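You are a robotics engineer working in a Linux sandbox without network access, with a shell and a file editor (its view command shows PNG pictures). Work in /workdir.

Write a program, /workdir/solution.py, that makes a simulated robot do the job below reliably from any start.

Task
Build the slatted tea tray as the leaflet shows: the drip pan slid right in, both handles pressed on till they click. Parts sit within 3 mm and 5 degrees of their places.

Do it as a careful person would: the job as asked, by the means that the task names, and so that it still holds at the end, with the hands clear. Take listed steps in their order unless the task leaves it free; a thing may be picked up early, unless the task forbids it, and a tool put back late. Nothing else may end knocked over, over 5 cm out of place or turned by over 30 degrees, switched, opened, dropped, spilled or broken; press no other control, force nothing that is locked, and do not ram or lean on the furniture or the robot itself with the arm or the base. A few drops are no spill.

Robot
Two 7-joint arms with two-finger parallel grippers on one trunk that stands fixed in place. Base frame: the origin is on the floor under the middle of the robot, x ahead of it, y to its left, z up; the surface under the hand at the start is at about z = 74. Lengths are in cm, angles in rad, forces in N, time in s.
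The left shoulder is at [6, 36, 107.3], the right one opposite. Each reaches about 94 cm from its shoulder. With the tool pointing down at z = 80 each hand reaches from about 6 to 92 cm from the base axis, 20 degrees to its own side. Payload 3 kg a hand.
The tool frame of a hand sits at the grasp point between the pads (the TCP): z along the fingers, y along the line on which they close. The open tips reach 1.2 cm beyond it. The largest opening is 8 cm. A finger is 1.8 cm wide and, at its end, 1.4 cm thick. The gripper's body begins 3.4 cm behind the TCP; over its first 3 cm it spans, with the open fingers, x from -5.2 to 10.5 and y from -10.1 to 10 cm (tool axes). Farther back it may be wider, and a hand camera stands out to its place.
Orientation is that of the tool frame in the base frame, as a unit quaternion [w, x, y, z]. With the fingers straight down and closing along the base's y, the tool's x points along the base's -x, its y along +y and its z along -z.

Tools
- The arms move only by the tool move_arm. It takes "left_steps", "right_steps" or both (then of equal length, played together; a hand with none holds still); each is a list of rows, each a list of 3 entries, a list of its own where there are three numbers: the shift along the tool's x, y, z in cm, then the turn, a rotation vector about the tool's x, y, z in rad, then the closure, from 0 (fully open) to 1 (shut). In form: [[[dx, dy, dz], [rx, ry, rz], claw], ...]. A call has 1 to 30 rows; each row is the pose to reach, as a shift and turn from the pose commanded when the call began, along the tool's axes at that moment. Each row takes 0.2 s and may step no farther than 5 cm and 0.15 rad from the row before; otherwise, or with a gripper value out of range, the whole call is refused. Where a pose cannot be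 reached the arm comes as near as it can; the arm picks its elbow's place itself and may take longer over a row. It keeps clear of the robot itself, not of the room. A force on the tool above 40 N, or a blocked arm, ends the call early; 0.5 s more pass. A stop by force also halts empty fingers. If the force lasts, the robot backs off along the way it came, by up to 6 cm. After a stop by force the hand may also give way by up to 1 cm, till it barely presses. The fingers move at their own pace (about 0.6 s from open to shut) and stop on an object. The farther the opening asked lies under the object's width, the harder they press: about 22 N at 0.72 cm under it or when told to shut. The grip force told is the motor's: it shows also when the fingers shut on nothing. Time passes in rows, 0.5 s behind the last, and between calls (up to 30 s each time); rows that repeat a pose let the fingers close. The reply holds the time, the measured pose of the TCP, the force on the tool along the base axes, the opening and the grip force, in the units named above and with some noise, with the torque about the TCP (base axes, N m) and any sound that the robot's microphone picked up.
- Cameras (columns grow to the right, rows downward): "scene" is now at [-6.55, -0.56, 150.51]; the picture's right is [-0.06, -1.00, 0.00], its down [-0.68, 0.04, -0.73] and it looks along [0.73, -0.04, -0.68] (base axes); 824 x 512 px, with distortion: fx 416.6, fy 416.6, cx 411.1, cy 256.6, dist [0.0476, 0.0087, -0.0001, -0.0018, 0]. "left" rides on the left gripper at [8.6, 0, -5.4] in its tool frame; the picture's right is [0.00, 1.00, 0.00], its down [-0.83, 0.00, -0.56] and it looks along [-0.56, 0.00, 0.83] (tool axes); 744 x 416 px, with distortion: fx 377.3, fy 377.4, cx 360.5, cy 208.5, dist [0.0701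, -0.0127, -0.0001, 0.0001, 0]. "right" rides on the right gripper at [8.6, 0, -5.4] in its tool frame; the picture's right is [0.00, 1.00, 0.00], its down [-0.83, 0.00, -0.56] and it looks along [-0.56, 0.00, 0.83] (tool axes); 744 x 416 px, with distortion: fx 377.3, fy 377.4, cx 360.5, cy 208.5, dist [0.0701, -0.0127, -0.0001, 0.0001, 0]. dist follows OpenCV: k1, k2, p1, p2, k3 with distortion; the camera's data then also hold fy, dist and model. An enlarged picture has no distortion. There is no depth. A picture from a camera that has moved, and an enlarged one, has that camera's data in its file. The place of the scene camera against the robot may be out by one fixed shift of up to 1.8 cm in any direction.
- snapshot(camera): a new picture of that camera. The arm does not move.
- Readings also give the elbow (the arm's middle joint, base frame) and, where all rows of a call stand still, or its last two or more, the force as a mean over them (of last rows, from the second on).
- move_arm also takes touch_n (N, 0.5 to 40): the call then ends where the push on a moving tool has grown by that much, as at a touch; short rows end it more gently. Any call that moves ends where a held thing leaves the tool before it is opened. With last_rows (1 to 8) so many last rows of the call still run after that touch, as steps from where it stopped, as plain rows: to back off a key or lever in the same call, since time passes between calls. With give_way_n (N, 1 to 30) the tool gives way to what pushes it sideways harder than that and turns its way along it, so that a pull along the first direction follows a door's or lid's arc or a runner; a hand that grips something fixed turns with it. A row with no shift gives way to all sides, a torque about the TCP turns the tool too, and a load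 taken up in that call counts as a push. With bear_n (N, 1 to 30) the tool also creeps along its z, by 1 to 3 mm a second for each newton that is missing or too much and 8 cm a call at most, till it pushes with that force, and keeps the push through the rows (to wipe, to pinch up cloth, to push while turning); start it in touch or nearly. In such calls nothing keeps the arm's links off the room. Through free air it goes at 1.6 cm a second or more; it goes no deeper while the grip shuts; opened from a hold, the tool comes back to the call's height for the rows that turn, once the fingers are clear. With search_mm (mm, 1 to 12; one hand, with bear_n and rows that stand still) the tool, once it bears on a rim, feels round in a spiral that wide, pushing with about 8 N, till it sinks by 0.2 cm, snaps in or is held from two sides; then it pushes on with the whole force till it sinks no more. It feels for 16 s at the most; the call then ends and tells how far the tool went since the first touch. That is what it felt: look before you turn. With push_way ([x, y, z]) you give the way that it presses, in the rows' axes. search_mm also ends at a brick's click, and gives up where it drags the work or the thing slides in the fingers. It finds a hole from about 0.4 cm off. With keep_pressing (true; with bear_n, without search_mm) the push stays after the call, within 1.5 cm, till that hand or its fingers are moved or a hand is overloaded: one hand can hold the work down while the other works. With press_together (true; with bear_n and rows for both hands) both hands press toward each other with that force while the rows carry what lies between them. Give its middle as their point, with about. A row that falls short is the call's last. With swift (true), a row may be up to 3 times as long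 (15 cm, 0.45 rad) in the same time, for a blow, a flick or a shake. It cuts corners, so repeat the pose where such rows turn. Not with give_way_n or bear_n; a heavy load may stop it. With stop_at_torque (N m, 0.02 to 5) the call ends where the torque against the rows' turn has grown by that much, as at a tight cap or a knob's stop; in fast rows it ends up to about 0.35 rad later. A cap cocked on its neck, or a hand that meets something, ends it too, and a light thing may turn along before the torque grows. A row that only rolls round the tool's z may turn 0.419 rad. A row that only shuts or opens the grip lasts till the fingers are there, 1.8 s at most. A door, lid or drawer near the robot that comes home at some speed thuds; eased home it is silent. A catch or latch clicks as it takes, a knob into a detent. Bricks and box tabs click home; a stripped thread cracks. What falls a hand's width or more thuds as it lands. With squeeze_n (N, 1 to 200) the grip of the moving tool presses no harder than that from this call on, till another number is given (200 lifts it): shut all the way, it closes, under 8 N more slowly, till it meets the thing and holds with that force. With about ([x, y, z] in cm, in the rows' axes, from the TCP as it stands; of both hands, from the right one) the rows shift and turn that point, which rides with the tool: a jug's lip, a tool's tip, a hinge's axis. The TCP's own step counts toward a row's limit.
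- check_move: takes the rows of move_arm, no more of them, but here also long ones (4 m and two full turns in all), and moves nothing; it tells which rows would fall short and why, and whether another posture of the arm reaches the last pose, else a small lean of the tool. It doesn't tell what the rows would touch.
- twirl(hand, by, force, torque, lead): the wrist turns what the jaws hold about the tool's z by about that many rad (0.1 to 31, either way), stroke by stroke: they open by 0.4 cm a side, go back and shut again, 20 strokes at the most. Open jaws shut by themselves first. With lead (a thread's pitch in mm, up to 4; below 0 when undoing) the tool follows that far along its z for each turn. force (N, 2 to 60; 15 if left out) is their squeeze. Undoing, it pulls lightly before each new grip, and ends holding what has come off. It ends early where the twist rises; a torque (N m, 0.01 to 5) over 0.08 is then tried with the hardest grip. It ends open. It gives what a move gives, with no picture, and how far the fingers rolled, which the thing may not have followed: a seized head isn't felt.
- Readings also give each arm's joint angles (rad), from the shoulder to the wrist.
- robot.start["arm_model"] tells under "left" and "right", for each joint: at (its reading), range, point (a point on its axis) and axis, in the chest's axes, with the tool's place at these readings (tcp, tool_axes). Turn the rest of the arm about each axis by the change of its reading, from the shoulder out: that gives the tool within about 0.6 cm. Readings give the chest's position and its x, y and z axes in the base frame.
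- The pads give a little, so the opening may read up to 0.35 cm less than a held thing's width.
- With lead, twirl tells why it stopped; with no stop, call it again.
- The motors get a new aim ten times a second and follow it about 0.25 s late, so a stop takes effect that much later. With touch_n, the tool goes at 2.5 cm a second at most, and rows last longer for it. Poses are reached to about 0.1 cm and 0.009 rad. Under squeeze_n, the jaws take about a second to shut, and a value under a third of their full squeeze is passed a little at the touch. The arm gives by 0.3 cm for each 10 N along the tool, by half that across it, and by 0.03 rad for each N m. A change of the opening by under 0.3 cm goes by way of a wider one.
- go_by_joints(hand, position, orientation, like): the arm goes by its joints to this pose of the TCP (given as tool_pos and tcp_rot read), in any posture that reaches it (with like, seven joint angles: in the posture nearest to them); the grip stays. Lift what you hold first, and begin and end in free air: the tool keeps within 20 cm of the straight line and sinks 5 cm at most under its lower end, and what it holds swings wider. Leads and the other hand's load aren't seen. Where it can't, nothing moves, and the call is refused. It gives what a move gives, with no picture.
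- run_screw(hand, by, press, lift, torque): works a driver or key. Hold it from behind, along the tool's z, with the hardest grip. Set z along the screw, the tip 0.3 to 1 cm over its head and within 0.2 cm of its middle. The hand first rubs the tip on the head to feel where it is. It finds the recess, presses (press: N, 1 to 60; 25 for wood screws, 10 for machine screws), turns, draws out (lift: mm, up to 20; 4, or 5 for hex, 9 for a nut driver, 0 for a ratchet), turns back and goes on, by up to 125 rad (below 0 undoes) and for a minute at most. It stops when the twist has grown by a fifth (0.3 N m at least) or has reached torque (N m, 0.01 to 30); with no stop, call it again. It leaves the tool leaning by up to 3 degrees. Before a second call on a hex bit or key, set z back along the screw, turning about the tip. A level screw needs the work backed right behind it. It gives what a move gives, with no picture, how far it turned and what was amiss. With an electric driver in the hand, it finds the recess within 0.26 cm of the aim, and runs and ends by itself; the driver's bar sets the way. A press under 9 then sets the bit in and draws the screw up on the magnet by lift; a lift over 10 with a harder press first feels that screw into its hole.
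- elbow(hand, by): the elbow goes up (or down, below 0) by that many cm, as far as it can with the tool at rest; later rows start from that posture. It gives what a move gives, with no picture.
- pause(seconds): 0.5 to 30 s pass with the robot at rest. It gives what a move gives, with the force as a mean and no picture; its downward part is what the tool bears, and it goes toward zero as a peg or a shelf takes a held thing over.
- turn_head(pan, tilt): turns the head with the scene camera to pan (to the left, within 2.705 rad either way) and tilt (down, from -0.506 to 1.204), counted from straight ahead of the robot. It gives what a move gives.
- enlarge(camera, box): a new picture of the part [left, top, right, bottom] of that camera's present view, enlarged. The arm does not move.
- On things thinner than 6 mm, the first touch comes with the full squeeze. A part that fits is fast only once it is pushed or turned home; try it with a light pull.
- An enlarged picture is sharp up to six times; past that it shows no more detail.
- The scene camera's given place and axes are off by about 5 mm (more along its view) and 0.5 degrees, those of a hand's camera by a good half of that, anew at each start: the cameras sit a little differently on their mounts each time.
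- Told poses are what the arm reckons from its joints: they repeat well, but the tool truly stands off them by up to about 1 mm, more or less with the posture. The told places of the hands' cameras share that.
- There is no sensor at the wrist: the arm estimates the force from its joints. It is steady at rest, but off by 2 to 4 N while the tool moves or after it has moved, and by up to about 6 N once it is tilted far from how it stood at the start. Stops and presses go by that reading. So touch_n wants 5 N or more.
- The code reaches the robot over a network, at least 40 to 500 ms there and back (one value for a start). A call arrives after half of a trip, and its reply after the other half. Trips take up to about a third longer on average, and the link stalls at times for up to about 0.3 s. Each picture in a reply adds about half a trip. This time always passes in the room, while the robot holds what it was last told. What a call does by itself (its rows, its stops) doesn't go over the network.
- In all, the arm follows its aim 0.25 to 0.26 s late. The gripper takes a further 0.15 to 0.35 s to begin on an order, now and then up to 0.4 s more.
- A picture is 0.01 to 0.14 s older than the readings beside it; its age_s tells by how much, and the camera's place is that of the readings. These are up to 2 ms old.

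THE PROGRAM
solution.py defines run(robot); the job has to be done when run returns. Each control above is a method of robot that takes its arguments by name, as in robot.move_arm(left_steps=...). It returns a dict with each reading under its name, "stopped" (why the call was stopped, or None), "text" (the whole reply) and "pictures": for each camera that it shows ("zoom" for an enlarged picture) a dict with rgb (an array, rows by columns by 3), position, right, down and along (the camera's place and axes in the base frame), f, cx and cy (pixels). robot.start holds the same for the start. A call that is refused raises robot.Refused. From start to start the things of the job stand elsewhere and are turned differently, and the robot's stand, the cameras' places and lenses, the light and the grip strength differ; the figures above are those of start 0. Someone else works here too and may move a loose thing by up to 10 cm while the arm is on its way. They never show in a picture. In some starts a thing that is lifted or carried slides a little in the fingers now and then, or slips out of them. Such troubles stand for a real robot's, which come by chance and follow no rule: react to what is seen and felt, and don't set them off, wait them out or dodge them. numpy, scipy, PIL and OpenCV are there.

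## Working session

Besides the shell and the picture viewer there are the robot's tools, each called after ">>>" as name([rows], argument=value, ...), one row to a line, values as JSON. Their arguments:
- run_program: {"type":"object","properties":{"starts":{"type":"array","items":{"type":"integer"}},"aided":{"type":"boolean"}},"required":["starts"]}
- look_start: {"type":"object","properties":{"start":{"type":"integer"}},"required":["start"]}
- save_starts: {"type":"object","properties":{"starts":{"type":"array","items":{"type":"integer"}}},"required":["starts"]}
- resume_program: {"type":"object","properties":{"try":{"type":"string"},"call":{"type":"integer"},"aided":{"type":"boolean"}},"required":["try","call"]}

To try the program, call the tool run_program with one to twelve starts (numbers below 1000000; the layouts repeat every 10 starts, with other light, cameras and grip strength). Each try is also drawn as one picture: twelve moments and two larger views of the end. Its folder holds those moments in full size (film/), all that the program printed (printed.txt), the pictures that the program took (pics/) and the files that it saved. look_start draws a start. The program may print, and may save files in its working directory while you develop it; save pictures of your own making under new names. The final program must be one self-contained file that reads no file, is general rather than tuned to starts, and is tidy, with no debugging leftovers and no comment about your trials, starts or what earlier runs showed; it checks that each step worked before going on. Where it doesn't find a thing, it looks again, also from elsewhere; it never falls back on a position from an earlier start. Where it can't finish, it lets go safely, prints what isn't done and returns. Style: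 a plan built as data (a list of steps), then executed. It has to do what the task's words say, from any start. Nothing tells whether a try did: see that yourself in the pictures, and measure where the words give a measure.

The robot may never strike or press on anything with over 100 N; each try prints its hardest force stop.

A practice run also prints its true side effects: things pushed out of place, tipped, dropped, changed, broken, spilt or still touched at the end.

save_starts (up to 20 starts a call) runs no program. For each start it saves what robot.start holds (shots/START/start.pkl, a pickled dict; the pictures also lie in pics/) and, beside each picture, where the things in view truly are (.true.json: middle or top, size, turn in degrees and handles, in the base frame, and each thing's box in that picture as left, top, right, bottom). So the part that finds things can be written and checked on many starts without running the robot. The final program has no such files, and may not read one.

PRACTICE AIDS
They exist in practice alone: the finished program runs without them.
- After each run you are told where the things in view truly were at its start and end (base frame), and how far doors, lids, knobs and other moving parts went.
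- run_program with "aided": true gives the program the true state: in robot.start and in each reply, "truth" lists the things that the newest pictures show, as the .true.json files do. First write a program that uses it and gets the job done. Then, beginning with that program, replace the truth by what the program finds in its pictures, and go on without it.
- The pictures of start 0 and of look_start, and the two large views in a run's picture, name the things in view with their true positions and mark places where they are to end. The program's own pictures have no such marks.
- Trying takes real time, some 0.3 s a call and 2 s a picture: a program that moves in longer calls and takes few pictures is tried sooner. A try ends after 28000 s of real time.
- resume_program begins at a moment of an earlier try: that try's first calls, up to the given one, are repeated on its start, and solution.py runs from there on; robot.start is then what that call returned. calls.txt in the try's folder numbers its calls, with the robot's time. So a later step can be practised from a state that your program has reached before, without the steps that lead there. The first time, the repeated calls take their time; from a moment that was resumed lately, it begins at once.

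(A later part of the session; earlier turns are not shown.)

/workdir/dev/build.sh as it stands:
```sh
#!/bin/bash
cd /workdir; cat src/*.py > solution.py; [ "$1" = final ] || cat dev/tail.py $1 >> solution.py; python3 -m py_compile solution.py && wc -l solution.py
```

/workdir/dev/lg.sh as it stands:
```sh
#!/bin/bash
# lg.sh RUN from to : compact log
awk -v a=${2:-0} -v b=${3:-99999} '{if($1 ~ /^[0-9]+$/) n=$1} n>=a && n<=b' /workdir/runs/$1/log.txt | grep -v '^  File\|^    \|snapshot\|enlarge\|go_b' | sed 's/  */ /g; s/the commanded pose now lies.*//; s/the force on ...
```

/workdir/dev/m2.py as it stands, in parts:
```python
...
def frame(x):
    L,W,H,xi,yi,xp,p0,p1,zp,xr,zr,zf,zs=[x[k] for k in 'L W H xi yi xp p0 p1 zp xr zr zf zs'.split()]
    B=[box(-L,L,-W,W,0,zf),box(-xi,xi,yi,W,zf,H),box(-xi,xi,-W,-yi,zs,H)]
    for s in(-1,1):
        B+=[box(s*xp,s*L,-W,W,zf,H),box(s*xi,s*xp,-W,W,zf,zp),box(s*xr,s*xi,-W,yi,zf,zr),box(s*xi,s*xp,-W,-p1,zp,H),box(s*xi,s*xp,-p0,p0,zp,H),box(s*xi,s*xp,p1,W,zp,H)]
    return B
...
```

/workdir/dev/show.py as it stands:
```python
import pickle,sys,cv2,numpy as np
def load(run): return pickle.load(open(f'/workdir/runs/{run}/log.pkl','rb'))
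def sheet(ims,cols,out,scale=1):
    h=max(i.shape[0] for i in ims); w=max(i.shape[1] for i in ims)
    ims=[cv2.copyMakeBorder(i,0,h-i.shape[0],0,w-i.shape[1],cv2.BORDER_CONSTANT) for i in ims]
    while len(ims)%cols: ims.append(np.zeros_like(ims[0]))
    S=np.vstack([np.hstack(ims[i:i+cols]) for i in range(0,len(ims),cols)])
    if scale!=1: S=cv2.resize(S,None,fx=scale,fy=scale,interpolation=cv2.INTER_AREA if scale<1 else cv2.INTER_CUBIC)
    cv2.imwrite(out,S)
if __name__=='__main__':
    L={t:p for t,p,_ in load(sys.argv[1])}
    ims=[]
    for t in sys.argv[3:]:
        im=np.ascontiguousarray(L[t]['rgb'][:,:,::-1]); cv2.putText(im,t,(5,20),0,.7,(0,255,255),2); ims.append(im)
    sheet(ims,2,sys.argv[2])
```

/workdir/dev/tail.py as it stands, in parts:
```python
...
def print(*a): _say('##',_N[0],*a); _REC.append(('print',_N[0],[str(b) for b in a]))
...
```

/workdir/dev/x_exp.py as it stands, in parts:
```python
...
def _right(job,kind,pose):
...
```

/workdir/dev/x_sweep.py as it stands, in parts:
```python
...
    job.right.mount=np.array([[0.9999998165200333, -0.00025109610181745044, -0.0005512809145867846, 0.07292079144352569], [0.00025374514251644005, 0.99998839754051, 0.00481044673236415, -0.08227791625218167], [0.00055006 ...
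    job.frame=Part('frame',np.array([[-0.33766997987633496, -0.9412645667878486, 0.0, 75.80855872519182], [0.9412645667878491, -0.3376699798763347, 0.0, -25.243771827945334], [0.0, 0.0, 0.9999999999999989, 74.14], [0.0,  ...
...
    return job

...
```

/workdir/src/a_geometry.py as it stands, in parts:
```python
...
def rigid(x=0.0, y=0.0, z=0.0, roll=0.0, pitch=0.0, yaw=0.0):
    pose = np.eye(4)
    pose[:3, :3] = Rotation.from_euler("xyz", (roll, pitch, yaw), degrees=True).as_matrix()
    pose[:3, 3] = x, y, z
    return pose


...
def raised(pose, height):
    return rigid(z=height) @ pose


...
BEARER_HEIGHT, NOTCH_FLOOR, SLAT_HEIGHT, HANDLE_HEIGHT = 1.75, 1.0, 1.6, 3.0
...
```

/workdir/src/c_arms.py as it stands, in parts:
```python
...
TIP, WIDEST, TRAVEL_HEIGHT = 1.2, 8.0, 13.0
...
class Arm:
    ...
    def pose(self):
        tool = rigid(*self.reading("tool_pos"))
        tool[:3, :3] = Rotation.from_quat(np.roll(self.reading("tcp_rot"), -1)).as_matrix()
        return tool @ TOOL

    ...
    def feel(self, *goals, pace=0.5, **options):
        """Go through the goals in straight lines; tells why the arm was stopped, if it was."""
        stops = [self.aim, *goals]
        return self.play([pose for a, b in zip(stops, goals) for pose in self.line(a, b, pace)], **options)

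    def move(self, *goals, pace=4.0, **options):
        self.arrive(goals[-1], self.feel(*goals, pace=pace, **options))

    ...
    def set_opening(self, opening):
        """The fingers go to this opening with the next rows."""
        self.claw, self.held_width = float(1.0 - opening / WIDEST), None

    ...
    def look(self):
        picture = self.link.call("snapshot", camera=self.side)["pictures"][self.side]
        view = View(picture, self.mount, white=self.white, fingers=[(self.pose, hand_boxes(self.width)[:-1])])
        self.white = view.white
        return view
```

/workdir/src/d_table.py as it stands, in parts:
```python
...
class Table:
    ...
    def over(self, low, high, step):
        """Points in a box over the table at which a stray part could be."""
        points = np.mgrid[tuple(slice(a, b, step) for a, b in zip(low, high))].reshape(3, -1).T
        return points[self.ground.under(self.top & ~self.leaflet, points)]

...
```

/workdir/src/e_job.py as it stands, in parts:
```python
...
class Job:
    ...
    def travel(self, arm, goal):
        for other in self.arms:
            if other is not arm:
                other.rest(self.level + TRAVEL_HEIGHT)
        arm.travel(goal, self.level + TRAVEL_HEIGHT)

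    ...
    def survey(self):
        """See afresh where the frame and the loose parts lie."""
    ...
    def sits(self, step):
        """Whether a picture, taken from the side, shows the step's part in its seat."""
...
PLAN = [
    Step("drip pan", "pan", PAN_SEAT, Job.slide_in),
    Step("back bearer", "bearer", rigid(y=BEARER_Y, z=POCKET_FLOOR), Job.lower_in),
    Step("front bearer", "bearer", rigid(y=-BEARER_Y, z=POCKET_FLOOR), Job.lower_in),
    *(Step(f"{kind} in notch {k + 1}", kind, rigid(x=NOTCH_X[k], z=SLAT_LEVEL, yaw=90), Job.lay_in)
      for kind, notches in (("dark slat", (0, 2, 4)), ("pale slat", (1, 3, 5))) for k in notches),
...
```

```bash
cd /workdir && sed -n 341,660p src/e_job.py
```

```text
                for yaw in (0, 180) if yaw == 0 or part.kind != "pan"]
        ways = [(grip, seat) for grip, seat in ways if arm.manages(self.frame.pose @ seat @ above @ grip.held)]
        if not ways:
            raise Trouble(f"the {part.kind} cannot be turned the way that it has to go in")
        grip, seat = min(ways, key=lambda way: way[0].cost + 0.003 * (
            abs(arm.twist(part.pose @ way[0].held) - 30) + 2 * abs(arm.twist(self.frame.pose @ way[1] @ way[0].held) - 20)))
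        self.pick(arm, part, grip)
        self.table.loose.remove(part)
        # A part that is taken with a leaning hand rides up on its lower edge as the fingers square it.
        held = at_height(grip.held, arm.pose[Z, 3] - self.level - abs(arm.pose[Z, Y]) * grip.width / 2)
        if part.kind != "pan" and held[X, X] < 0:
            seat, held = seat @ rigid(yaw=180), rigid(yaw=180) @ held
        goal = self.frame.pose @ seat @ above @ held
        self.convey(arm, part, grip, goal @ rigid(0.8, 0.0, 1.0) @ inv(grip.held))
        views = [arm.look()]
        arm.move(goal)
        views.append(arm.look())
        slide, merit = fit_held(views, part.shape, arm.pose @ inv(held),
                                part.shape.bounds[1, Z] + TIP - held[Z, 3] - 0.2)
        print("moving: held", slide, merit, held[Z, 3] - grip.held[Z, 3])
        if merit < 0.6 or (np.abs(slide[[X, Z, PITCH]]) > (1.1, 0.35, 2.5)).any():
            raise Trouble(f"the {part.kind} has slid in the fingers")
        if part.kind != "pan":
            pose = refine(views[-1], part.shape, arm.pose @ inv(held) @ rigid(*slide[:Z], yaw=slide[YAW]),
                          {X: 0.1, Y: 0.1, YAW: 0.3}, reaches=(5, 3, 2))
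            self.locate_frame(views[-1], 0.8, [(pose, part.shape.boxes)])
            held = inv(pose) @ arm.pose
            print("moving: now", numbers(held))
        return self.frame.pose @ seat, held

    def slide_in(self, step):
        arm = self.right
        for pan in [part for part in self.table.loose if part.kind == "pan" and part.overlaps(self.frame)]:
            x, y, _, _, _, yaw = numbers(inv(self.frame.pose @ step.seat) @ pan.pose)
            if abs(x) < 1.0 and abs(yaw) < 10.0 and y > -4.0:
                return self.pinch_home()
            if abs(x) < 4.0 and abs(yaw) < 30.0 and y < 0.0:
                self.draw_out(pan, y + 17.5)
        self.fetch("pan")
        self.stand_frame([FRAME_ROOM, PAN_ROOM], self.sliding_costs)
        self.view_slot(1.0)
        seat, held = self.bring(step, rigid(y=-16.0, z=1.5))
        self.load = None

        def at(y, z):
            return seat @ rigid(y=y, z=z) @ held

        arm.move(at(-15.2, -0.1), at(-13.2, 0.4), at(-12.0, 0.15), pace=0.3, touch_n=12.0)
        arm.move(at(-3.6, 0.1), pace=0.6, touch_n=12.0)
        arm.open(2.6)
        self.pinch_home()

    def draw_out(self, pan, way):
        """Pull a pan that has stuck in the slot straight back."""
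        arm = self.right
        for grip in self.table.usable(arm, pan, PANEL_GRIPS)[:1]:
            self.pick(arm, pan, grip)
            self.load = None
            arm.feel(rigid(*(-way * pan.pose[:3, Y])) @ raised(arm.aim, 0.5), pace=0.6, touch_n=15.0)
            arm.open(grip.opening)
            self.survey()

    def view_slot(self, within):
        view = self.look_at(self.right, self.frame.pose @ rigid(y=-4.0, z=3.0), 0.0, 24.0)
        self.locate_frame(view, within)
        return view

    def pinch_home(self):
        """Squeeze the pan's front against the frame's wall, which takes it right in."""
        arm = self.right
        self.view_slot(2.0)
        pinch = max((self.frame.pose @ grip.held for grip in PINCHES),
                    key=lambda pose: min(arm.slack(pose), 4.0) - 0.02 * abs(arm.twist(pose)))
        wide = rigid(*(-1.9 * self.frame.pose[:3, Y])) @ pinch
        arm.set_opening(WIDEST)
        self.travel(arm, raised(wide, 4.5))
        arm.move(wide, pinch, pace=0.6, touch_n=12.0)
        arm.shut_on(2.4)
        arm.open(4.2)

    def lower_in(self, step):
        """A bearer goes in by one corner first, which finds the pocket's end and side for it."""
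        arm = self.right
        self.stand_frame([FRAME_ROOM, FINGER_ROOM], self.laying_costs)
        seat, held = self.bring(step, rigid(x=-4.0, z=7.0))
        rim, side = WALL_TOP - POCKET_FLOOR, np.sign(arm.outward(seat) @ seat[:3, Y])

        def at(x, y, z, roll, pitch):
            corner = tilted((-9.69, -0.65 * side, 0), roll=roll * side, pitch=pitch)
            return seat @ rigid(x, y * side, rim + z) @ corner @ held

        arm.move(at(0.2, 0.25, 4.4, 0, 0), at(0.2, 0.25, 1.6, 15, -2.5), at(0.2, 0.25, 0.5, 15, -2.5), pace=1.0)
        arm.move(at(0.2, 0.25, -0.28, 15, -2.5), at(-0.16, 0.25, -0.28, 15, -2.5), at(-0.16, 0.25, -0.28, 15, 0),
                 at(-0.16, -0.15, -0.32, 15, 0), at(-0.16, -0.22, -0.4, 0, 0), pace=0.15)
        arm.feel(at(-0.14, -0.2, -rim - 0.1, 0, 0), pace=0.3, touch_n=8.0)
        arm.open(2.2)

    def lay_in(self, step):
        """A slat is held by its very top, so that the fingers have room to open once it is felt to be in its notches."""
        arm = self.right
        self.stand_frame([FRAME_ROOM, FINGER_ROOM], self.laying_costs)
        seat, held = self.bring(step, rigid(x=-1.0, z=5.5))
        inward = np.sign((self.frame.pose - seat)[:3, 3] @ seat[:3, Y])
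        clear = SLAT_HEIGHT + 0.08 + TIP - held[Z, 3]

        def at(x, y, z, pitch=0.0):
            return seat @ rigid(x, y * inward, z) @ tilted((-6.7, 0, 0), pitch=pitch) @ held

        arm.move(at(0.28, 0, 3.6, -3.5), at(0.28, 0, 2.1, -3.5), pace=1.0)
        arm.move(at(0.28, 0, 1.2, -3.5), at(-0.14, 0, 1.2, -3.5), at(-0.14, 0, 1.05), pace=0.15)
        for y in (0.0, 0.16, -0.16, 0.0, 0.3, -0.3):
            arm.move(at(-0.06, y, 1.05), pace=0.15)
            arm.feel(at(-0.06, y, 0.3), pace=0.12, touch_n=6.0)
            print("moving: peck", y, numbers(inv(at(0, 0, 0)) @ arm.pose), clear)
            if (arm.pose - at(0, 0, 0.56))[Z, 3] < 0:
                arm.move(at(-0.06, y, clear), pace=0.15)
                return arm.open(1.65)
            arm.move(at(-0.06, y, 1.05), pace=0.3)
        raise Trouble("it does not go into its notches")

    def press_on(self, step):
        """A handle is felt onto its dowels and pressed till it clicks."""
        arm = self.right
        self.stand_frame([FRAME_ROOM, FINGER_ROOM], self.laying_costs)
        seat, held = self.bring(step, rigid(x=-1.0, z=4.5))
        arm.move(raised(seat, 2.5) @ held, raised(seat, 1.4) @ held, pace=0.6)
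        snaps = self.link.snaps
        arm.play([arm.aim], bear_n=20.0, search_mm=4.0)
        if self.link.snaps == snaps and np.linalg.norm((arm.pose - seat @ held)[:3, 3]) > 0.45:
            raise Trouble("it has missed its dowels")
        arm.open(2.6)

    def over(self, step, z, x=0.0):
        """The right hand's pose with its fingertips at that point over the step's seat."""
        hands = (self.frame.pose @ step.seat @ rigid(x, 0.0, z + TIP, yaw=yaw) for yaw in (0, 180))
        return min(hands, key=lambda hand: abs(self.right.twist(hand) - 30))

    def settle(self, step):
        """Help a part that is all but in place: press a handle down, or stand a leaning slat up so that it drops in."""
        arm = self.right
        if step.kind == "handle":
            self.tap(self.over(step, HANDLE_HEIGHT), 22.0, 1.2)
        else:
            hand = self.over(step, SLAT_HEIGHT + 0.1)
            arm.set_opening(3.2)
            self.travel(arm, raised(hand, 2.5))
            arm.move(hand, pace=0.3, touch_n=8.0)
            arm.open(0.0)
            arm.open(arm.width + 0.45)
        if not self.sits(step):
            raise Trouble(f"the {step.name} does not settle")
        self.tick_off(step)

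    def click_home(self, step):
        """Press with the fingertips on handles that sit in place, till each of them has been heard to hold."""
        handles = [other for other in (step, *self.done) if other.kind == "handle"]
        for handle, x in itertools.product(handles, (0.0, -1.5, 1.5)):
            if self.link.snaps - self.link.pops < len(handles):
                self.tap(self.over(handle, HANDLE_HEIGHT, x), 22.0, 1.2)
        if self.link.snaps - self.link.pops < len(handles):
            raise Trouble("it has not clicked home")

    def offset(self, view, step):
        """How far a view shows the step's part from its seat, and how well it shows it."""
        seat, shape = self.frame.pose @ step.seat, SHAPES[step.kind]
        others = [part.solid() for part in [self.frame, *self.fitted] if not np.allclose(part.pose, seat)]
        pose = refine(view, shape, seat, {X: 0.2, Y: 0.1, Z: 0.2, PITCH: 1.0, YAW: 0.7}, others)
        return numbers(inv(seat) @ pose), likeness(view, shape, pose, others)

    def sits(self, step):
        """Whether a picture, taken from the side, shows the step's part in its seat."""
        arm, seat = self.right, self.frame.pose @ step.seat
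        side = np.sign((self.frame.pose - seat)[:3, 3] @ seat[:3, Y]) * (-1 if step.kind == "pan" else 1)
        along = arm.aim if apart(arm.aim, seat) < 3.0 and not arm.resting else self.over(step, 0.0)
        twist = arm.twist(along)
        if along is arm.aim:
            arm.move(raised(arm.aim, 4.0))
        arm.set_opening(WIDEST)
        view = self.look_at(arm, seat @ rigid(y=7.0 * side, z=1.0), twist, 22.0)
        self.locate_frame(view, 1.0, [(seat, SHAPES[step.kind].boxes)])
        off, like = self.offset(view, step)
        print("moving:", step.name, off.round(2), round(float(like.edges), 2))
        return max(like.edges, like.fit) > 0.62 and np.abs(off[:ROLL]).max() < 0.27 and np.abs(off[ROLL:]).max() < 2.5

    def recheck(self):
        """If the frame has been moved or meddled with since the last step, see that all is still in place in it."""
        pose = self.frame.pose
        if self.checked is None or apart(pose, self.checked) > 2.0 or turn_between(pose, self.checked) > 6.0:
            for step in self.done:
                if not self.sits(step):
                    self.done.remove(step)
                    raise Trouble(f"the {step.name} has come out of its place")
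            self.checked = self.frame.pose

    def tick_off(self, step):
        self.click_home(step)
        self.done.append(step)
        if self.checked is not None or len(self.done) == 1:
            self.checked = self.frame.pose
        self.table.update(self.frame, self.fitted)

    # -- parts that have gone astray

    def pan_in_slot(self):
        view = self.view_slot(2.0)
        fits = [fit_lying(view, Part("pan", self.frame.pose @ rigid(y=-out) @ PAN_SEAT), 1.6, [self.frame.solid()])
                for out in (0.0, 3.0, 6.0, 9.0)]
        pan, like = max(fits, key=lambda fit: fit[1].score)
        return [pan] if like.score > 0.6 else []

    def hunt(self, kind):
        """Look from several sides where the head camera shows unexplained wood, and where it cannot see."""
        table, colour, known = self.table, SHAPES[kind].colour, [self.frame, *self.fitted, *self.table.loose]
        scene = Clues(table.ground.view, colour, known, self.level)
        spots = table.over((*Ground.LOW, self.level + 1.0), (*Ground.HIGH, self.level + 7.5), 0.6)
        spots = spots[scene.at(spots) > 0.8]
        places = [self.frame.pose[:3, 3] + (x, 0.0, 3.0) for x in (0.0, 12.0)]
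        if len(spots) > 30:
            places.insert(0, spots[np.argmax(spatial.KDTree(spots).query_ball_point(spots, 6.0, return_length=True))])
        for place in places:
            arm = self.left if place[Y] > 8.0 else self.right
            arm.set_opening(WIDEST)
            views = [self.look_at(arm, rigid(*place), twist, 26.0) for twist in (-75.0, 0.0, 75.0, 150.0)]
            clues = [scene, *(Clues(view, colour, known, self.level) for view in views)]
            spots = table.over((*place[:2] - 15.0, self.level + 0.6), (*place[:2] + 15.0, self.level + 11.0), 0.5)
            stray, merit = find_stray(clues, kind, spots)
            print("moving: stray", place, stray and (stray.roll, numbers(stray.pose)), merit)
            if merit > 0.3:
                ways = [stray.pose @ rigid(yaw=yaw) for yaw in ((0, 180) if kind == "pan" else (0,))]
                return stray.at(max(ways, key=lambda pose: sum(likeness(v, stray.shape, pose).edges for v in views)))
        return None

    def retrieve(self, kind):
        """Find a part that the head camera does not make out, and lay it in the open."""
        if kind == "pan" and (pans := self.pan_in_slot()):
            self.table.loose += pans
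        elif stray := self.hunt(kind):
            for step in (step for step in self.pending if step.kind == kind and kind not in ("pan", "bearer")):
                off = numbers(inv(self.frame.pose @ step.seat) @ stray.pose)
                if not stray.roll and (np.abs([*off[:YAW], wrap(2 * off[YAW]) / 2]) < (0.5, 0.45, 1.1, 1, 6, 5)).all():
                    return self.settle(step)
            print(f"taking up the stray {kind}")
            move = self.table.free_place(stray, self.arms, grips=stray_grips(stray, self.dice))
            if stray.overlaps(self.frame):
                self.checked = None
            if not move.grip:
                self.rake([stray])
                raise Trouble(f"the stray {kind} could not be gripped where it lay")
            self.approach(move.arm, stray, move.grip)
            self.grasp(move.arm, stray, move.grip, doubt=0.7)
            self.put_down(move)
            self.survey()

    def take_stock(self):
        """With the hands free, see where everything lies, and go after the parts that are missing."""
        self.let_go()
        if self.scene_shift is None:
            self.get_bearings()
        self.survey()
        while self.pending and self.pending[0].kind in self.missing() and self.sits(self.pending[0]):
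            self.tick_off(self.pending[0])
        for kind in SHAPES:
            for _ in range(self.missing()[kind]):
                if kind in self.missing():
                    self.retrieve(kind)

    def execute(self):
        """Work through the plan. After a trouble, take stock and go on with the first step that is not done."""
        troubles, afresh = collections.Counter(), True
        while self.pending and troubles[step := self.pending[0]] < ATTEMPTS:
            try:
                if afresh:
                    self.take_stock()
                if step in self.pending:
                    step.method(self, step)
                    if not self.sits(step):
                        raise Trouble("it does not sit in its place")
                    self.tick_off(step)
                afresh = False
            except Trouble as trouble:
                print(f"{step.name}: {trouble}")
                troubles[step] += 1
                afresh = True

    def finish(self):
        """Leave the hands clear, and tell what is not done."""
        with contextlib.suppress(Trouble):
            if any(arm.held_width for arm in self.arms):
                self.let_go()
            for arm in self.arms:
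                arm.rest(self.level + TRAVEL_HEIGHT)
        print("Not done: " + ", ".join(step.name for step in self.pending) if self.pending else "The tray is built.")


SLAT_LEVEL = POCKET_FLOOR + NOTCH_FLOOR
PLAN = [
    Step("drip pan", "pan", PAN_SEAT, Job.slide_in),
    Step("back bearer", "bearer", rigid(y=BEARER_Y, z=POCKET_FLOOR), Job.lower_in),
    Step("front bearer", "bearer", rigid(y=-BEARER_Y, z=POCKET_FLOOR), Job.lower_in),
    *(Step(f"{kind} in notch {k + 1}", kind, rigid(x=NOTCH_X[k], z=SLAT_LEVEL, yaw=90), Job.lay_in)
      for kind, notches in (("dark slat", (0, 2, 4)), ("pale slat", (1, 3, 5))) for k in notches),
    Step("left handle", "handle", rigid(x=-DOWEL_X, z=WALL_TOP, yaw=90), Job.press_on),
    Step("right handle", "handle", rigid(x=DOWEL_X, z=WALL_TOP, yaw=90), Job.press_on),
]


def run(robot):
    job = Job(robot, PLAN)
    try:
        job.execute()
    finally:
        job.finish()
```

```bash
cd /workdir && cat dev/x_sweep.py; dev/lg.sh 025_start3 1 60; cat dev/x_drop.py; cat dev/tail.py; cat dev/t_survey.py
```

```text
def _job(robot,done=8):
    job=Job(robot,PLAN); job.level=74.14; job.scene_shift=(-0.6642958338604688, -0.680525088877505, -1.3973507652734443)
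    job.right.mount=np.array([[0.9999998165200333, -0.00025109610181745044, -0.0005512809145867846, 0.07292079144352569], [0.00025374514251644005, 0.99998839754051, 0.00481044673236415, -0.08227791625218167], [0.0005500666339498084, -0.004810585734597783, 0.9999882777770887, -0.6973323926225057], [0.0, 0.0, 0.0, 1.0]]); job.left.mount=rigid(*[0.37, 0.22, -0.48, 0.02, -0.16, 0.25])
    job.frame=Part('frame',np.array([[-0.33766997987633496, -0.9412645667878486, 0.0, 75.80855872519182], [0.9412645667878491, -0.3376699798763347, 0.0, -25.243771827945334], [0.0, 0.0, 0.9999999999999989, 74.14], [0.0, 0.0, 0.0, 1.0]])); job.done=PLAN[:done]; job.checked=job.frame.pose
    job.right.white,job.left.white=[np.array(w,np.float32) for w in [[0.10340714454650879, 0.12424707412719727], [0.04639434814453125, 0.06729578971862793]]]
    return job

def _run(robot):
    job=_job(robot); arm=job.right; step=PLAN[8]; job.survey(); job.sits(step)
    seat=job.frame.pose@step.seat; inward=np.sign((job.frame.pose-seat)[:3,3]@seat[:3,Y])*seat[:3,Y]
    for z,side in ((1.75,-1),(1.68,-1),(1.68,1),(1.68,-1)):
        hand=job.over(step,z)
        arm.set_opening(3.2); job.travel(arm,raised(hand,2.5)); print(arm.feel(hand,pace=0.15,touch_n=8.0)); arm.look()
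        print(arm.feel(rigid(*(2.0*side*inward))@hand,pace=0.15,touch_n=12.)); arm.look()
        if job.sits(step): break
1 r move 22 [ 65.01 -24.99 96. 0.23 0.23 0.12] w 8.0 F [-2.5, 0.2, -0.6] t 1655.0 
4 r turn 0 {'pan': -0.13, 'tilt': 0.72} [ 50.02 -36.93 122.01 -0.11 0.11 0.11] w 8.0 F [-0.7, -0.5, 0.3] t 1659.8 
 survey real 1457 cpu 3 frame [ 75.8 -25.24 109.75] handle[65,-6,177] handle[60,-12,7]
8 r move 3 [ 72.14 -26.18 91.6 0.13 0.1 14.25] w 8.0 F [-0.9, 1.2, 1.6] t 1666.0 
 fit 9 frame [ 75.8 -25.22 74.14 0. 0. 109.8 ] [0.94 0.89 0.88] 658
 fit 9 pale slat [ 73.45 -18.56 77.83 0. 0.35 -160.07] [0.51 0.47 0.56] 261
## 9 moving: pale slat in notch 6 [-0.04 -0.06 0.09 0. 0.35 0.14] 0.51
10 r move 4 [ 73.49 -18.66 83.2 0.02 0.11 19.58] w 3.24 F [-1.7, 0.0, 1.3] t 1668.1 
11 r move 17 {'touch_n': 8.0} [ 73.43 -18.66 80.63 0.02 0.11 19.58] w 3.24 F [-1.5, -1.1, -0.5] t 1672.1 
## 11 None
13 r move 14 {'touch_n': 12.0} [ 72.84 -16.91 81.05 -0.34 0.06 19.45] w 3.28 F [-3.6, -4.8, 6.4] t 1675.8 
## 13 None
15 r move 2 [ 72.69 -16.76 84.64 0.04 0.23 19.58] w 3.24 F [-0.7, 0.1, -0.1] t 1677.0 
16 r move 4 [ 72.15 -25.97 91.58 0.33 -0.15 12.63] w 8.0 F [-2.1, 0.3, -0.9] t 1678.4 
 fit 17 frame [ 75.82 -25.22 74.14 0. 0. 109.81] [0.91 0.89 0.88] 660
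 fit 17 pale slat [ 73.44 -18.52 77.87 0. 0.2 -160.2 ] [0.48 0.47 0.59] 265
## 17 moving: pale slat in notch 6 [-0.03 -0.1 0.13 -0. 0.2 -0.01] 0.48
18 r move 5 [ 73.49 -18.56 83.13 -0.04 -0.23 19.81] w 3.28 F [-1.5, 0.2, 0.6] t 1680.5 
19 r move 17 {'touch_n': 8.0} [ 73.48 -18.7 80.58 0.07 -0.25 19.81] w 3.28 F [-1.3, -0.3, 1.2] t 1684.6 
## 19 None
21 r move 14 {'touch_n': 12.0} [ 72.9 -17.02 80.96 -0.28 -0.3 19.7 ] w 3.35 F [-2.5, -5.4, 8.1] t 1688.2 
## 21 None
23 r move 2 [ 72.73 -16.78 84.6 -0.13 -0.09 19.92] w 3.28 F [-1.7, -0.5, -0.3] t 1689.6 
24 r move 4 [ 72.19 -26. 91.44 0.23 -0.03 12.97] w 8.0 F [-1.9, 0.5, 0.5] t 1691.0 
 fit 25 frame [ 75.81 -25.21 74.14 0. 0. 109.79] [0.94 0.89 0.88] 599
 fit 25 pale slat [ 73.44 -18.51 77.85 0. 0.25 -160.2 ] [0.49 0.47 0.52] 265
## 25 moving: pale slat in notch 6 [-0.04 -0.1 0.11 -0. 0.25 0.01] 0.49
26 r move 5 [ 73.45 -18.61 83.17 -0.25 -0.07 19.7 ] w 3.24 F [-1.2, -1.0, 0.1] t 1693.2 
27 r move 17 {'touch_n': 8.0} [ 73.46 -18.61 80.56 -0.23 0.04 19.81] w 3.24 F [-0.8, 0.0, 0.0] t 1697.2 
## 27 None
29 r move 14 {'touch_n': 12.0} [ 74.09 -20.35 80.66 -0.13 -0.09 19.81] w 3.28 F [-1.5, 1.6, 3.7] t 1700.8 
## 29 None
31 r move 2 [ 74.14 -20.53 84.54 0.06 0.34 19.7 ] w 3.24 F [-0.8, 0.2, 0.4] t 1702.0 
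32 r move 3 [ 72.22 -26.26 91.56 0.11 -0.02 15.98] w 8.0 F [-2.0, -0.9, 0.7] t 1703.4 
 fit 33 frame [ 75.79 -25.2 74.14 0. 0. 109.79] [0.95 0.91 0.9 ] 678
 fit 33 pale slat [ 73.36 -18.65 77.72 0. 0.48 -160.24] [0.42 0.44 0.23] 258
## 33 moving: pale slat in notch 6 [ 0.07 0.01 -0.02 0. 0.48 -0.03] 0.42
34 r move 5 [ 73.47 -18.57 83.11 0.11 -0.02 19.7 ] w 3.16 F [-1.5, 0.5, 0.7] t 1705.5 
35 r move 17 {'touch_n': 8.0} [ 73.42 -18.57 80.57 0.11 -0.02 19.7 ] w 3.16 F [-1.1, -1.3, 0.9] t 1709.5 
## 35 None
37 r move 14 {'touch_n': 12.0} [ 72.83 -16.97 81. -0.13 -0.09 19.58] w 3.24 F [-0.9, -4.2, 8.2] t 1713.1 
## 37 None
39 r move 2 [ 72.68 -16.74 84.53 0.11 -0.02 19.7 ] w 3.16 F [-1.7, 0.0, 1.1] t 1714.4 
40 r move 4 [ 72.15 -25.95 91.55 0.23 -0.02 12.52] w 8.0 F [-1.5, -0.4, 0.0] t 1715.8 
 fit 41 frame [ 75.82 -25.19 74.14 0. 0. 109.73] [0.94 0.88 0.88] 608
 fit 41 pale slat [ 73.49 -18.5 77.86 0. 0.17 -160.15] [0.47 0.46 0.51] 267
## 41 moving: pale slat in notch 6 [-0.07 -0.09 0.12 0. 0.17 0.11] 0.47
# open the fingers part of the way through the first carry of each step
import random as _rd
_cv=Job.convey; _dropped=set()
def _cv2(s,arm,part,grip,goal):
    step=s.pending[0]
    if sys._getframe(1).f_code.co_name=='bring' and step.name not in _dropped:
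        _dropped.add(step.name); play=arm.play
        def cut(poses,**o):
            del arm.play; rng=_rd.Random(step.name+str(s.link.robot.start['right_tool_pos']))
            near=[k for k,p in enumerate(poses) if apart(p,s.frame.pose)<rng.choice([9,12,16,16])] or [len(poses)//2]
            k=rng.choice(near if rng.random()<.8 and part.kind!='pan' else range(3,len(poses))); arm.play(poses[:k+1]); print('DROP',part.kind,numbers(inv(s.frame.pose)@arm.pose)[[0,1,2,5]].round(0)); arm.open(4.0)
            raise Trouble('the part slipped out of the fingers')
        arm.play=cut
    return _cv(s,arm,part,grip,goal)
Job.convey=_cv2
import sys


# ======== dev recorder (not part of the final program)
import pickle as _pk, time as _tm, traceback as _tb
_LOG=open('log.txt','w'); _REC=[]; _N=[0]
np.set_printoptions(precision=2,suppress=True,linewidth=250)
_print=print
_T0=_tm.time()
def _say(*a): _LOG.write(' '.join(str(b) for b in a)+'\n'); _LOG.flush()
def print(*a): _say('##',_N[0],*a); _REC.append(('print',_N[0],[str(b) for b in a]))
class _Rob:
    def __init__(s,r): s.r=r; s.start=r.start; s.Refused=r.Refused
    def __getattr__(s,name):
        def f(**k):
            _N[0]+=1
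            try: rep=getattr(s.r,name)(**k)
            except s.Refused as e: _say(_N[0],name,'REFUSED',e); raise
            _REC.append(('call',_N[0],name,k,{a:({c:{x:y for x,y in p.items() if x!='rgb'} for c,p in b.items()} if a=='pictures' else b) for a,b in rep.items()}))
            h='left' if 'left_steps' in k or k.get('hand')=='left' else 'right'
            if name in('snapshot','enlarge'): _say(_N[0],name,k['camera'])
            else:
                T=rigid(*rep[h+'_tool_pos']);T[:3,:3]=Rotation.from_quat(np.roll(rep[h+'_tcp_rot'],-1)).as_matrix()
                extra=[l for l in rep['text'].split('\n') if l and not l.startswith(('left_','right_','time_s','chest','head','truth','right joints allow','left joints allow'))]
                _say(_N[0],h[0],name[:4],len(k.get(h+'_steps',[])),{a:b for a,b in k.items() if not a.endswith('steps') and a not in('hand','position','orientation','like')} or '',numbers(T@TOOL),'w',rep[h+'_gripper_width'],'F',rep[h+'_force'],'t',rep['time_s'],rep['stopped'] or '',*[e[:200] for e in extra if e!=rep['stopped']])
            return rep
        return f
_View=View.__init__
def _vi(s,*a,**k): _View(s,*a,**k); s.n=_N[0]
View.__init__=_vi
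_lk=likeness
def likeness(view,shape,pose,blockers=()):
    r=_lk(view,shape,pose,blockers); kind=[k if not r else (k,r) for k,v in SHAPES.items() for r in (0,*ROLLS[k]) if Part(k,None,r).shape is shape][0]
    _REC.append(('fit',view.n,kind,pose.copy(),view.pose.copy(),list(blockers),list(view.fingers),view.white,(r.edges,r.outline,r.ends,r.count)))
    if view.fingers and not _Q[0]: _say('   fit',view.n,kind,numbers(pose),np.array([r.edges,r.outline,r.ends]),r.count)
    return r
_Q=[0]; _fh=fit_held
def fit_held(v,sh,p,d):
    _Q[0]=1; n=len(_REC); r=_fh(v,sh,p,d); del _REC[n:]; _REC.append(('held',_N[0],[w.n for w in v],[k for k in SHAPES if SHAPES[k] is sh][0],p,d))
    for w in v: likeness(w,sh,w.pose@inv(v[-1].pose)@p@tilted((0,0,1.4),pitch=r[0][4])@rigid(*r[0][:4],0,r[0][5]))
    _Q[0]=0; return r
_gb=Job.get_bearings
def _gb2(s): _gb(s); _say('   bearings level %.2f'%s.level,'mount',numbers(s.right.mount),numbers(s.left.mount),'shift',np.array(s.scene_shift),'frame',numbers(s.frame.pose))
Job.get_bearings=_gb2
_sv=Job.survey
def _sv2(s):
    _sv(s); _say('   survey real %d cpu %d frame'%(_tm.time()-_T0,_tm.process_time()),numbers(s.frame.pose)[[0,1,5]],*[p.kind[:6]+(str(p.roll) if p.roll else '')+str(numbers(p.pose)[[0,1,5]].round().astype(int).tolist()).replace(' ','') for p in s.table.loose])
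    _REC.append(('state',_N[0],dict(level=s.level,shift=s.scene_shift,mount=s.right.mount,frame=s.frame.pose,done=len(s.done),whites=[a.white for a in s.arms])))
Job.survey=_sv2
_run=run
def run(robot):
    try: _run(_Rob(robot))
    except BaseException as e:
        _say(_tb.format_exc()); _print('EXC',repr(e)[:300],'at call',_N[0])
    finally:
        _pk.dump(_REC,open('rec.pkl','wb'))
        for r in _REC:
            if r[0]=='print' and not str(r[2][0]).startswith('moving'): _print(r[1],*r[2])
_as=any_side_up
def any_side_up(v,part,b=()):
    _Q[0]=1; n=len(_REC); r=_as(v,part,b); _Q[0]=0
    sc={}
    for f in _REC[n:]: sc[f[2]]=max(sc.get(f[2],0),float(f[8][0]+f[8][1]))
    likeness(v,r[0].shape,r[0].pose,b); _say('   sides',{k if isinstance(k,str) else k[1]:round(x,2) for k,x in sc.items()}); return r
import sys,time; sys.path.insert(0,'dev')
from show import *
exec(open('src/a_geometry.py').read()+open('src/b_vision.py').read())
np.set_printoptions(precision=2,suppress=True,linewidth=200)
N={'tea tray frame':'frame','drip pan':'pan','notched bearer':'bearer','tray handle':'handle'}
def true_parts(tr):
    o=[]
    for t in tr:
        k=N.get(t['name'],t['name'])
        if k not in SHAPES: continue
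        T=rigid(t['centre'][0],t['centre'][1],t['foot_top_z'][0],yaw=t['yaw']+(90 if 'slat' in k or k=='handle' else 0))
        o.append(Part(k,T@rigid(y=-6.3) if k=='pan' else T))
    return o
def overlay(rgb,view,parts):
    im=np.ascontiguousarray(rgb[:,:,::-1])
    for p in parts:
        for u,v in np.round(Edges(view,p.shape,inv(view.pose)@p.pose,[q.solid() for q in parts if q is not p]).pixels).astype(int): im[v,u]=(0,255,0)
    return im
if __name__=='__main__':
  ims=[]
  for s in range(10):
    L={t:p for t,p,_ in load(f'004_start{s}')};tr=true_parts(L['truth']);t0=time.time()
    v=View(L['table']);g=Ground(v,74.);f,lk=max([either_way(v,Part('frame',p),2.) for p in guess_frame(g)],key=lambda f:f[1].score);t1=time.time()
    F=tr[0].pose
    sh=F[:3,3]-f.pose[:3,3];base=rigid(*sh)@v.told
    F=rigid(*F[:3,3],yaw=heading(F)+wrap(2*(heading(f.pose)-heading(F)))/2)
    x=adjust([v],f.shape,lambda v,x:inv(rigid(*x)@base)@F,[1.5,1,1.5]);v.pose=rigid(*x)@base
    P=find_loose(g,{'pan':1,'bearer':2,'dark slat':3,'pale slat':3,'handle':2},[Part('frame',F)])
    er=[];sc=[]
    for p in P:
        q=min([q for q in tr if q.kind==p.kind],key=lambda q:apart(q.pose,p.pose));d=wrap(heading(q.pose)-heading(p.pose))
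        er.append((apart(q.pose,p.pose),abs(d if p.kind=='pan' else wrap(2*d)/2)));sc.append(likeness(v,p.shape,p.pose).score)
    print(s,'frame',numbers(inv(tr[0].pose)@f.pose)[[0,1,5]],round(lk.score,2),round(likeness(v,f.shape,F).score,2),x+sh,len(P),np.max(er,0),np.round(sc,2),[round(likeness(v,p.shape,p.pose).score,2) for p in P if p.kind=='pan'],round(t1-t0,1),round(time.time()-t1,1))
    im=overlay(L['table']['rgb'],v,P+[Part('frame',F)])
    for tp in g.top_and_leaflet(P+[Part('frame',F)]):
        c=hull(np.c_[g.x[tp],g.y[tp]]);cv2.polylines(im,[v.pixels(np.c_[c,np.full(len(c),74)]).astype(np.int32)],True,(255,255,0))
    ims.append(im[60:430])
  sheet([ims[k] for k in (0,3,5,9)],2,'pics/a.png')
```

```bash
cd /workdir && head -7 dev/x_sweep.py > dev/x_comb.py && cat >> dev/x_comb.py <<'EOF'
def _run(robot):
    job=_job(robot); arm=job.right; step=PLAN[8]; job.survey(); job.sits(step)
    seat=job.frame.pose@step.seat; inward=np.sign((job.frame.pose-seat)[:3,3]@seat[:3,Y])*seat[:3,Y]
    for far,off in ((-1,1.3),(1,1.3),(-1,1.2)):
        tip=rigid(*(off*inward))@job.over(step,SLAT_HEIGHT)@rigid(z=-TIP)
        s=far*np.sign(inward@tip[:3,Y])   # side of the hand on which the idle finger is
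        hand=tip@rigid(roll=6.0*s)@rigid(0,4.7*s,TIP)
        arm.set_opening(8.0); job.travel(arm,raised(hand,2.5)); arm.move(raised(hand,0.8))
        print(arm.feel(raised(hand,-0.6),pace=0.1,touch_n=14.0), (arm.pose-hand)[:3,3]); arm.look()
        arm.move(raised(hand,2.0),pace=0.3)
        if job.sits(step): break
EOF
dev/build.sh dev/x_comb.py
```

```text
1893 solution.py
```

>>> resume_program(try="024_start3", call=827)

```text
start 3: the program ran to its end; ended at 1699 s after 30 calls; force stops 0; side effects: none; picture: runs/026_start3/film.png
truly, at the start (base frame, cm): tea tray frame middle [81.0, -14.0, 77.1], turned -81.0 degrees; drip pan middle [82.8, -40.6, 75.3], turned -93.0 degrees; notched bearer middle [60.6, -24.2, 74.9], turned 116.0 degrees; notched bearer middle [68.9, -24.0, 74.9], turned 91.0 degrees; dark slat middle [84.3, 1.1, 74.8], turned -95.0 degrees; pale slat middle [60.2, 1.6, 74.8], turned -47.0 degrees; dark slat middle [82.4, 9.2, 74.8], turned 67.0 degrees; pale slat middle [64.4, 9.9, 74.8], turned -96.0 degrees; dark slat middle [80.3, 20.5, 74.8], turned -153.0 degrees; pale slat middle [63.4, 17.7, 74.8], turned -127.0 degrees; tray handle middle [64.8, -6.4, 75.5], turned -93.0 degrees; tray handle middle [60.5, -12.4, 75.5], turned -83.0 degrees; needle case middle [58.0, 40.5, 72.9], turned -85.0 degrees; wax tin middle [66.0, 41.5, 73.0], turned -90.0 degrees
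truly, at the end (base frame, cm): tea tray frame middle [75.8, -25.3, 77.1], turned 110.0 degrees; drip pan middle [78.0, -24.6, 75.8], turned 110.0 degrees; notched bearer middle [79.7, -23.8, 77.5], turned 110.0 degrees; notched bearer middle [71.9, -26.7, 77.5], turned 110.0 degrees; dark slat middle [74.4, -21.3, 78.5], turned -70.0 degrees; pale slat middle [77.3, -29.1, 78.5], turned -70.0 degrees; dark slat middle [76.3, -26.5, 78.5], turned 110.0 degrees; pale slat middle [75.4, -23.9, 78.5], turned -70.0 degrees; dark slat middle [78.2, -31.8, 78.5], turned -70.0 degrees; pale slat middle [73.4, -18.7, 78.6], turned -70.0 degrees; tray handle middle [64.8, -6.4, 75.5], turned -93.0 degrees; tray handle middle [60.5, -12.4, 75.5], turned -83.0 degrees; tray leaflet middle [103.9, -15.0, 87.3], turned -90.0 degrees
12 None [ 0.12 -0.13 -0.4 ]
19 None [ 0.09 -0.04 -0.16]
26 None [ 0.1  -0.19 -0.36]
```

```bash
cd /workdir && dev/lg.sh 026_start3 1 60; ls runs/026_start3/pics; python3 dev/ov.py 026_start3 9r,13r,17r,20r,24r,30r 0.9 2
```

```text
1 r move 22 [ 65.05 -24.93 96. 0.23 -0.12 0.23] w 8.0 F [-2.2, 0.7, -0.8] t 1654.9 
4 r turn 0 {'pan': -0.13, 'tilt': 0.72} [ 49.99 -36.94 121.96 0. 0. 0.11] w 8.0 F [-0.7, -0.5, -0.5] t 1659.7 
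 survey real 17 cpu 3 frame [ 75.79 -25.24 109.77] handle[65,-6,177] handle[60,-12,7]
8 r move 3 [ 72.23 -26.09 91.59 0.03 0.23 14.25] w 8.0 F [-0.7, 0.8, 0.8] t 1666.2 
 fit 9 frame [ 75.77 -25.21 74.14 0. 0. 109.82] [0.93 0.88 0.87] 668
 fit 9 pale slat [ 73.43 -18.55 77.82 0. 0.31 -160.06] [0.51 0.48 0.59] 264
## 9 moving: pale slat in notch 6 [-0.06 -0.06 0.08 0. 0.31 0.12] 0.51
10 r move 4 [ 72.29 -15.51 83.56 5.8 -0.09 19.94] w 8.0 F [-1.8, 0.1, 1.7] t 1668.2 
11 r move 1 [ 72.37 -15.62 81.81 5.8 -0.09 19.94] w 8.0 F [-0.5, -0.9, -0.6] t 1669.0 
12 r move 14 {'touch_n': 14.0} [ 72.41 -15.69 80.62 5.92 -0.08 19.37] w 8.0 F [0.9, -4.5, 3.4] t 1672.5 
## 12 None [ 0.12 -0.13 -0.4 ]
14 r move 9 [ 72.27 -15.52 82.92 6.16 -0.03 19.83] w 8.0 F [-1.3, -0.9, 0.6] t 1675.1 
15 r move 5 [ 72.11 -26.07 91.48 0.24 0.09 14.36] w 8.0 F [-1.3, -0.6, -0.8] t 1676.7 
 fit 16 frame [ 75.8 -25.21 74.14 0. 0. 109.81] [0.87 0.9 0.88] 661
 fit 16 pale slat [ 73.39 -18.52 77.92 0. 0.18 -160.23] [0.47 0.46 0.43] 272
## 16 moving: pale slat in notch 6 [ 0. -0.11 0.18 -0. 0.18 -0.04] 0.47
17 r move 3 [ 75.49 -24.07 83.61 -5.92 0.09 19.6 ] w 8.0 F [-1.8, -0.9, -0.4] t 1678.4 
18 r move 1 [ 75.41 -24.08 81.82 -5.92 0.09 19.6 ] w 8.0 F [-2.3, -0.2, 0.3] t 1679.2 
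19 r move 14 {'touch_n': 14.0} [ 75.5 -24.17 80.86 -5.24 -0.02 19.72] w 7.96 F [-1.2, -1.3, 9.7] t 1682.6 
## 19 None [ 0.09 -0.04 -0.16]
21 r move 9 [ 75.35 -24.12 82.83 -6.09 -0.2 20.09] w 8.0 F [-1.6, -0.3, -0.4] t 1685.3 
22 r move 4 [ 72.14 -26.06 91.47 -0.33 0.16 14.36] w 8.0 F [-1.2, -0.3, 1.1] t 1686.9 
 fit 23 frame [ 75.77 -25.2 74.14 0. 0. 109.82] [0.88 0.89 0.86] 671
 fit 23 pale slat [ 73.31 -18.52 77.9 0. 0.4 -160.24] [0.47 0.46 0.41] 274
## 23 moving: pale slat in notch 6 [ 0.05 -0.12 0.16 0. 0.4 -0.06] 0.47
24 r move 4 [ 72.24 -15.47 83.42 5.92 -0.1 19.71] w 8.0 F [-1.2, -1.1, 0.0] t 1689.5 
25 r move 1 [ 72.28 -15.51 81.81 5.9 -0.21 19.71] w 8.0 F [-1.2, -0.2, 0.2] t 1690.3 
26 r move 14 {'touch_n': 14.0} [ 72.37 -15.65 80.66 5.54 -0.26 19.7 ] w 8.0 F [0.3, -2.9, 4.3] t 1693.8 
## 26 None [ 0.1 -0.19 -0.36]
28 r move 9 [ 72.19 -15.49 82.93 5.92 -0.1 19.71] w 8.0 F [-0.7, 0.2, 0.4] t 1696.4 
29 r move 5 [ 72.21 -25.99 91.47 0.14 0.21 14.25] w 8.0 F [-1.8, -0.5, -0.4] t 1698.9 
 fit 30 frame [ 75.78 -25.21 74.14 0. 0. 109.83] [0.88 0.88 0.87] 658
 fit 30 pale slat [ 73.33 -18.52 77.92 0. 0.31 -160.27] [0.48 0.46 0.42] 274
## 30 moving: pale slat in notch 6 [ 0.03 -0.12 0.18 0. 0.31 -0.1 ] 0.48
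893_right.json
893_right.png
898_scene.json
898_scene.png
899_zoom.json
899_zoom.png
902_right.json
902_right.png
906_right.json
906_right.png
909_right.json
909_right.png
913_right.json
913_right.png
916_right.json
916_right.png
920_right.json
920_right.png
923_right.json
923_right.pngTraceback (most recent call last):
  File "/workdir/dev/ov.py", line 20, in <module>
    v,p,fits=view(run,R,int(t.rstrip('rc')));im=p['rgb'][:,:,::-1].copy()
             ~~~~^^^^^^^^^^^^^^^^^^^^^^^^^^^
  File "/workdir/dev/ov.py", line 13, in view
    fits=[r for r in R if r[0]=='fit' and r[1]==n]; p=picture(run,R,n)
                                                      ~~~~~~~^^^^^^^^^
  File "/workdir/dev/ov.py", line 8, in picture
    c=[r for r in R if r[0]=='call' and r[1]==n][0]; (cam,p),=c[4]['pictures'].items()
                                                     ^^^^^^^^
ValueError: not enough values to unpack (expected 1, got 0)
```

View /workdir/pics/a.png

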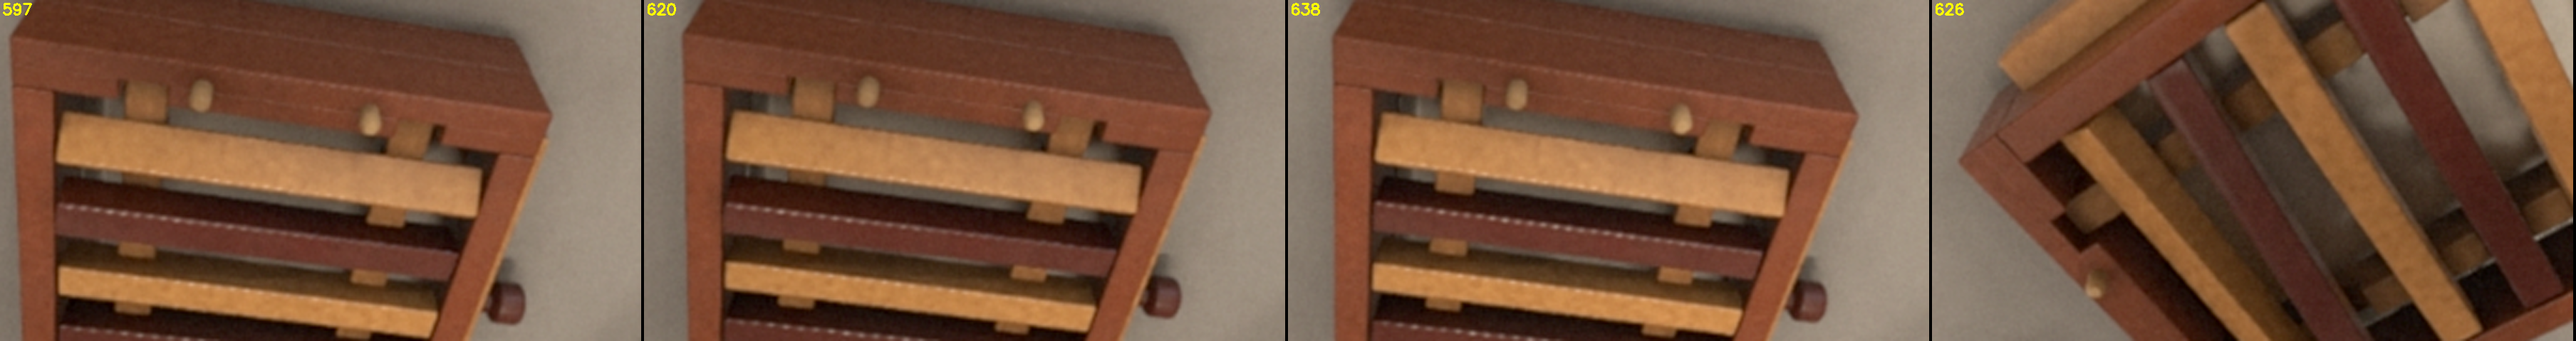

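```bash
cd /workdir && python3 - <<'EOF'
import cv2,numpy as np
ims=[cv2.imread(f'runs/026_start3/pics/{n}_right.png') for n in (902,906,909,913,916,920)]
cv2.imwrite('pics/a.png',np.vstack([np.hstack(ims[i:i+2]) for i in (0,2,4)]))
EOF
```

```text
(no output)
```

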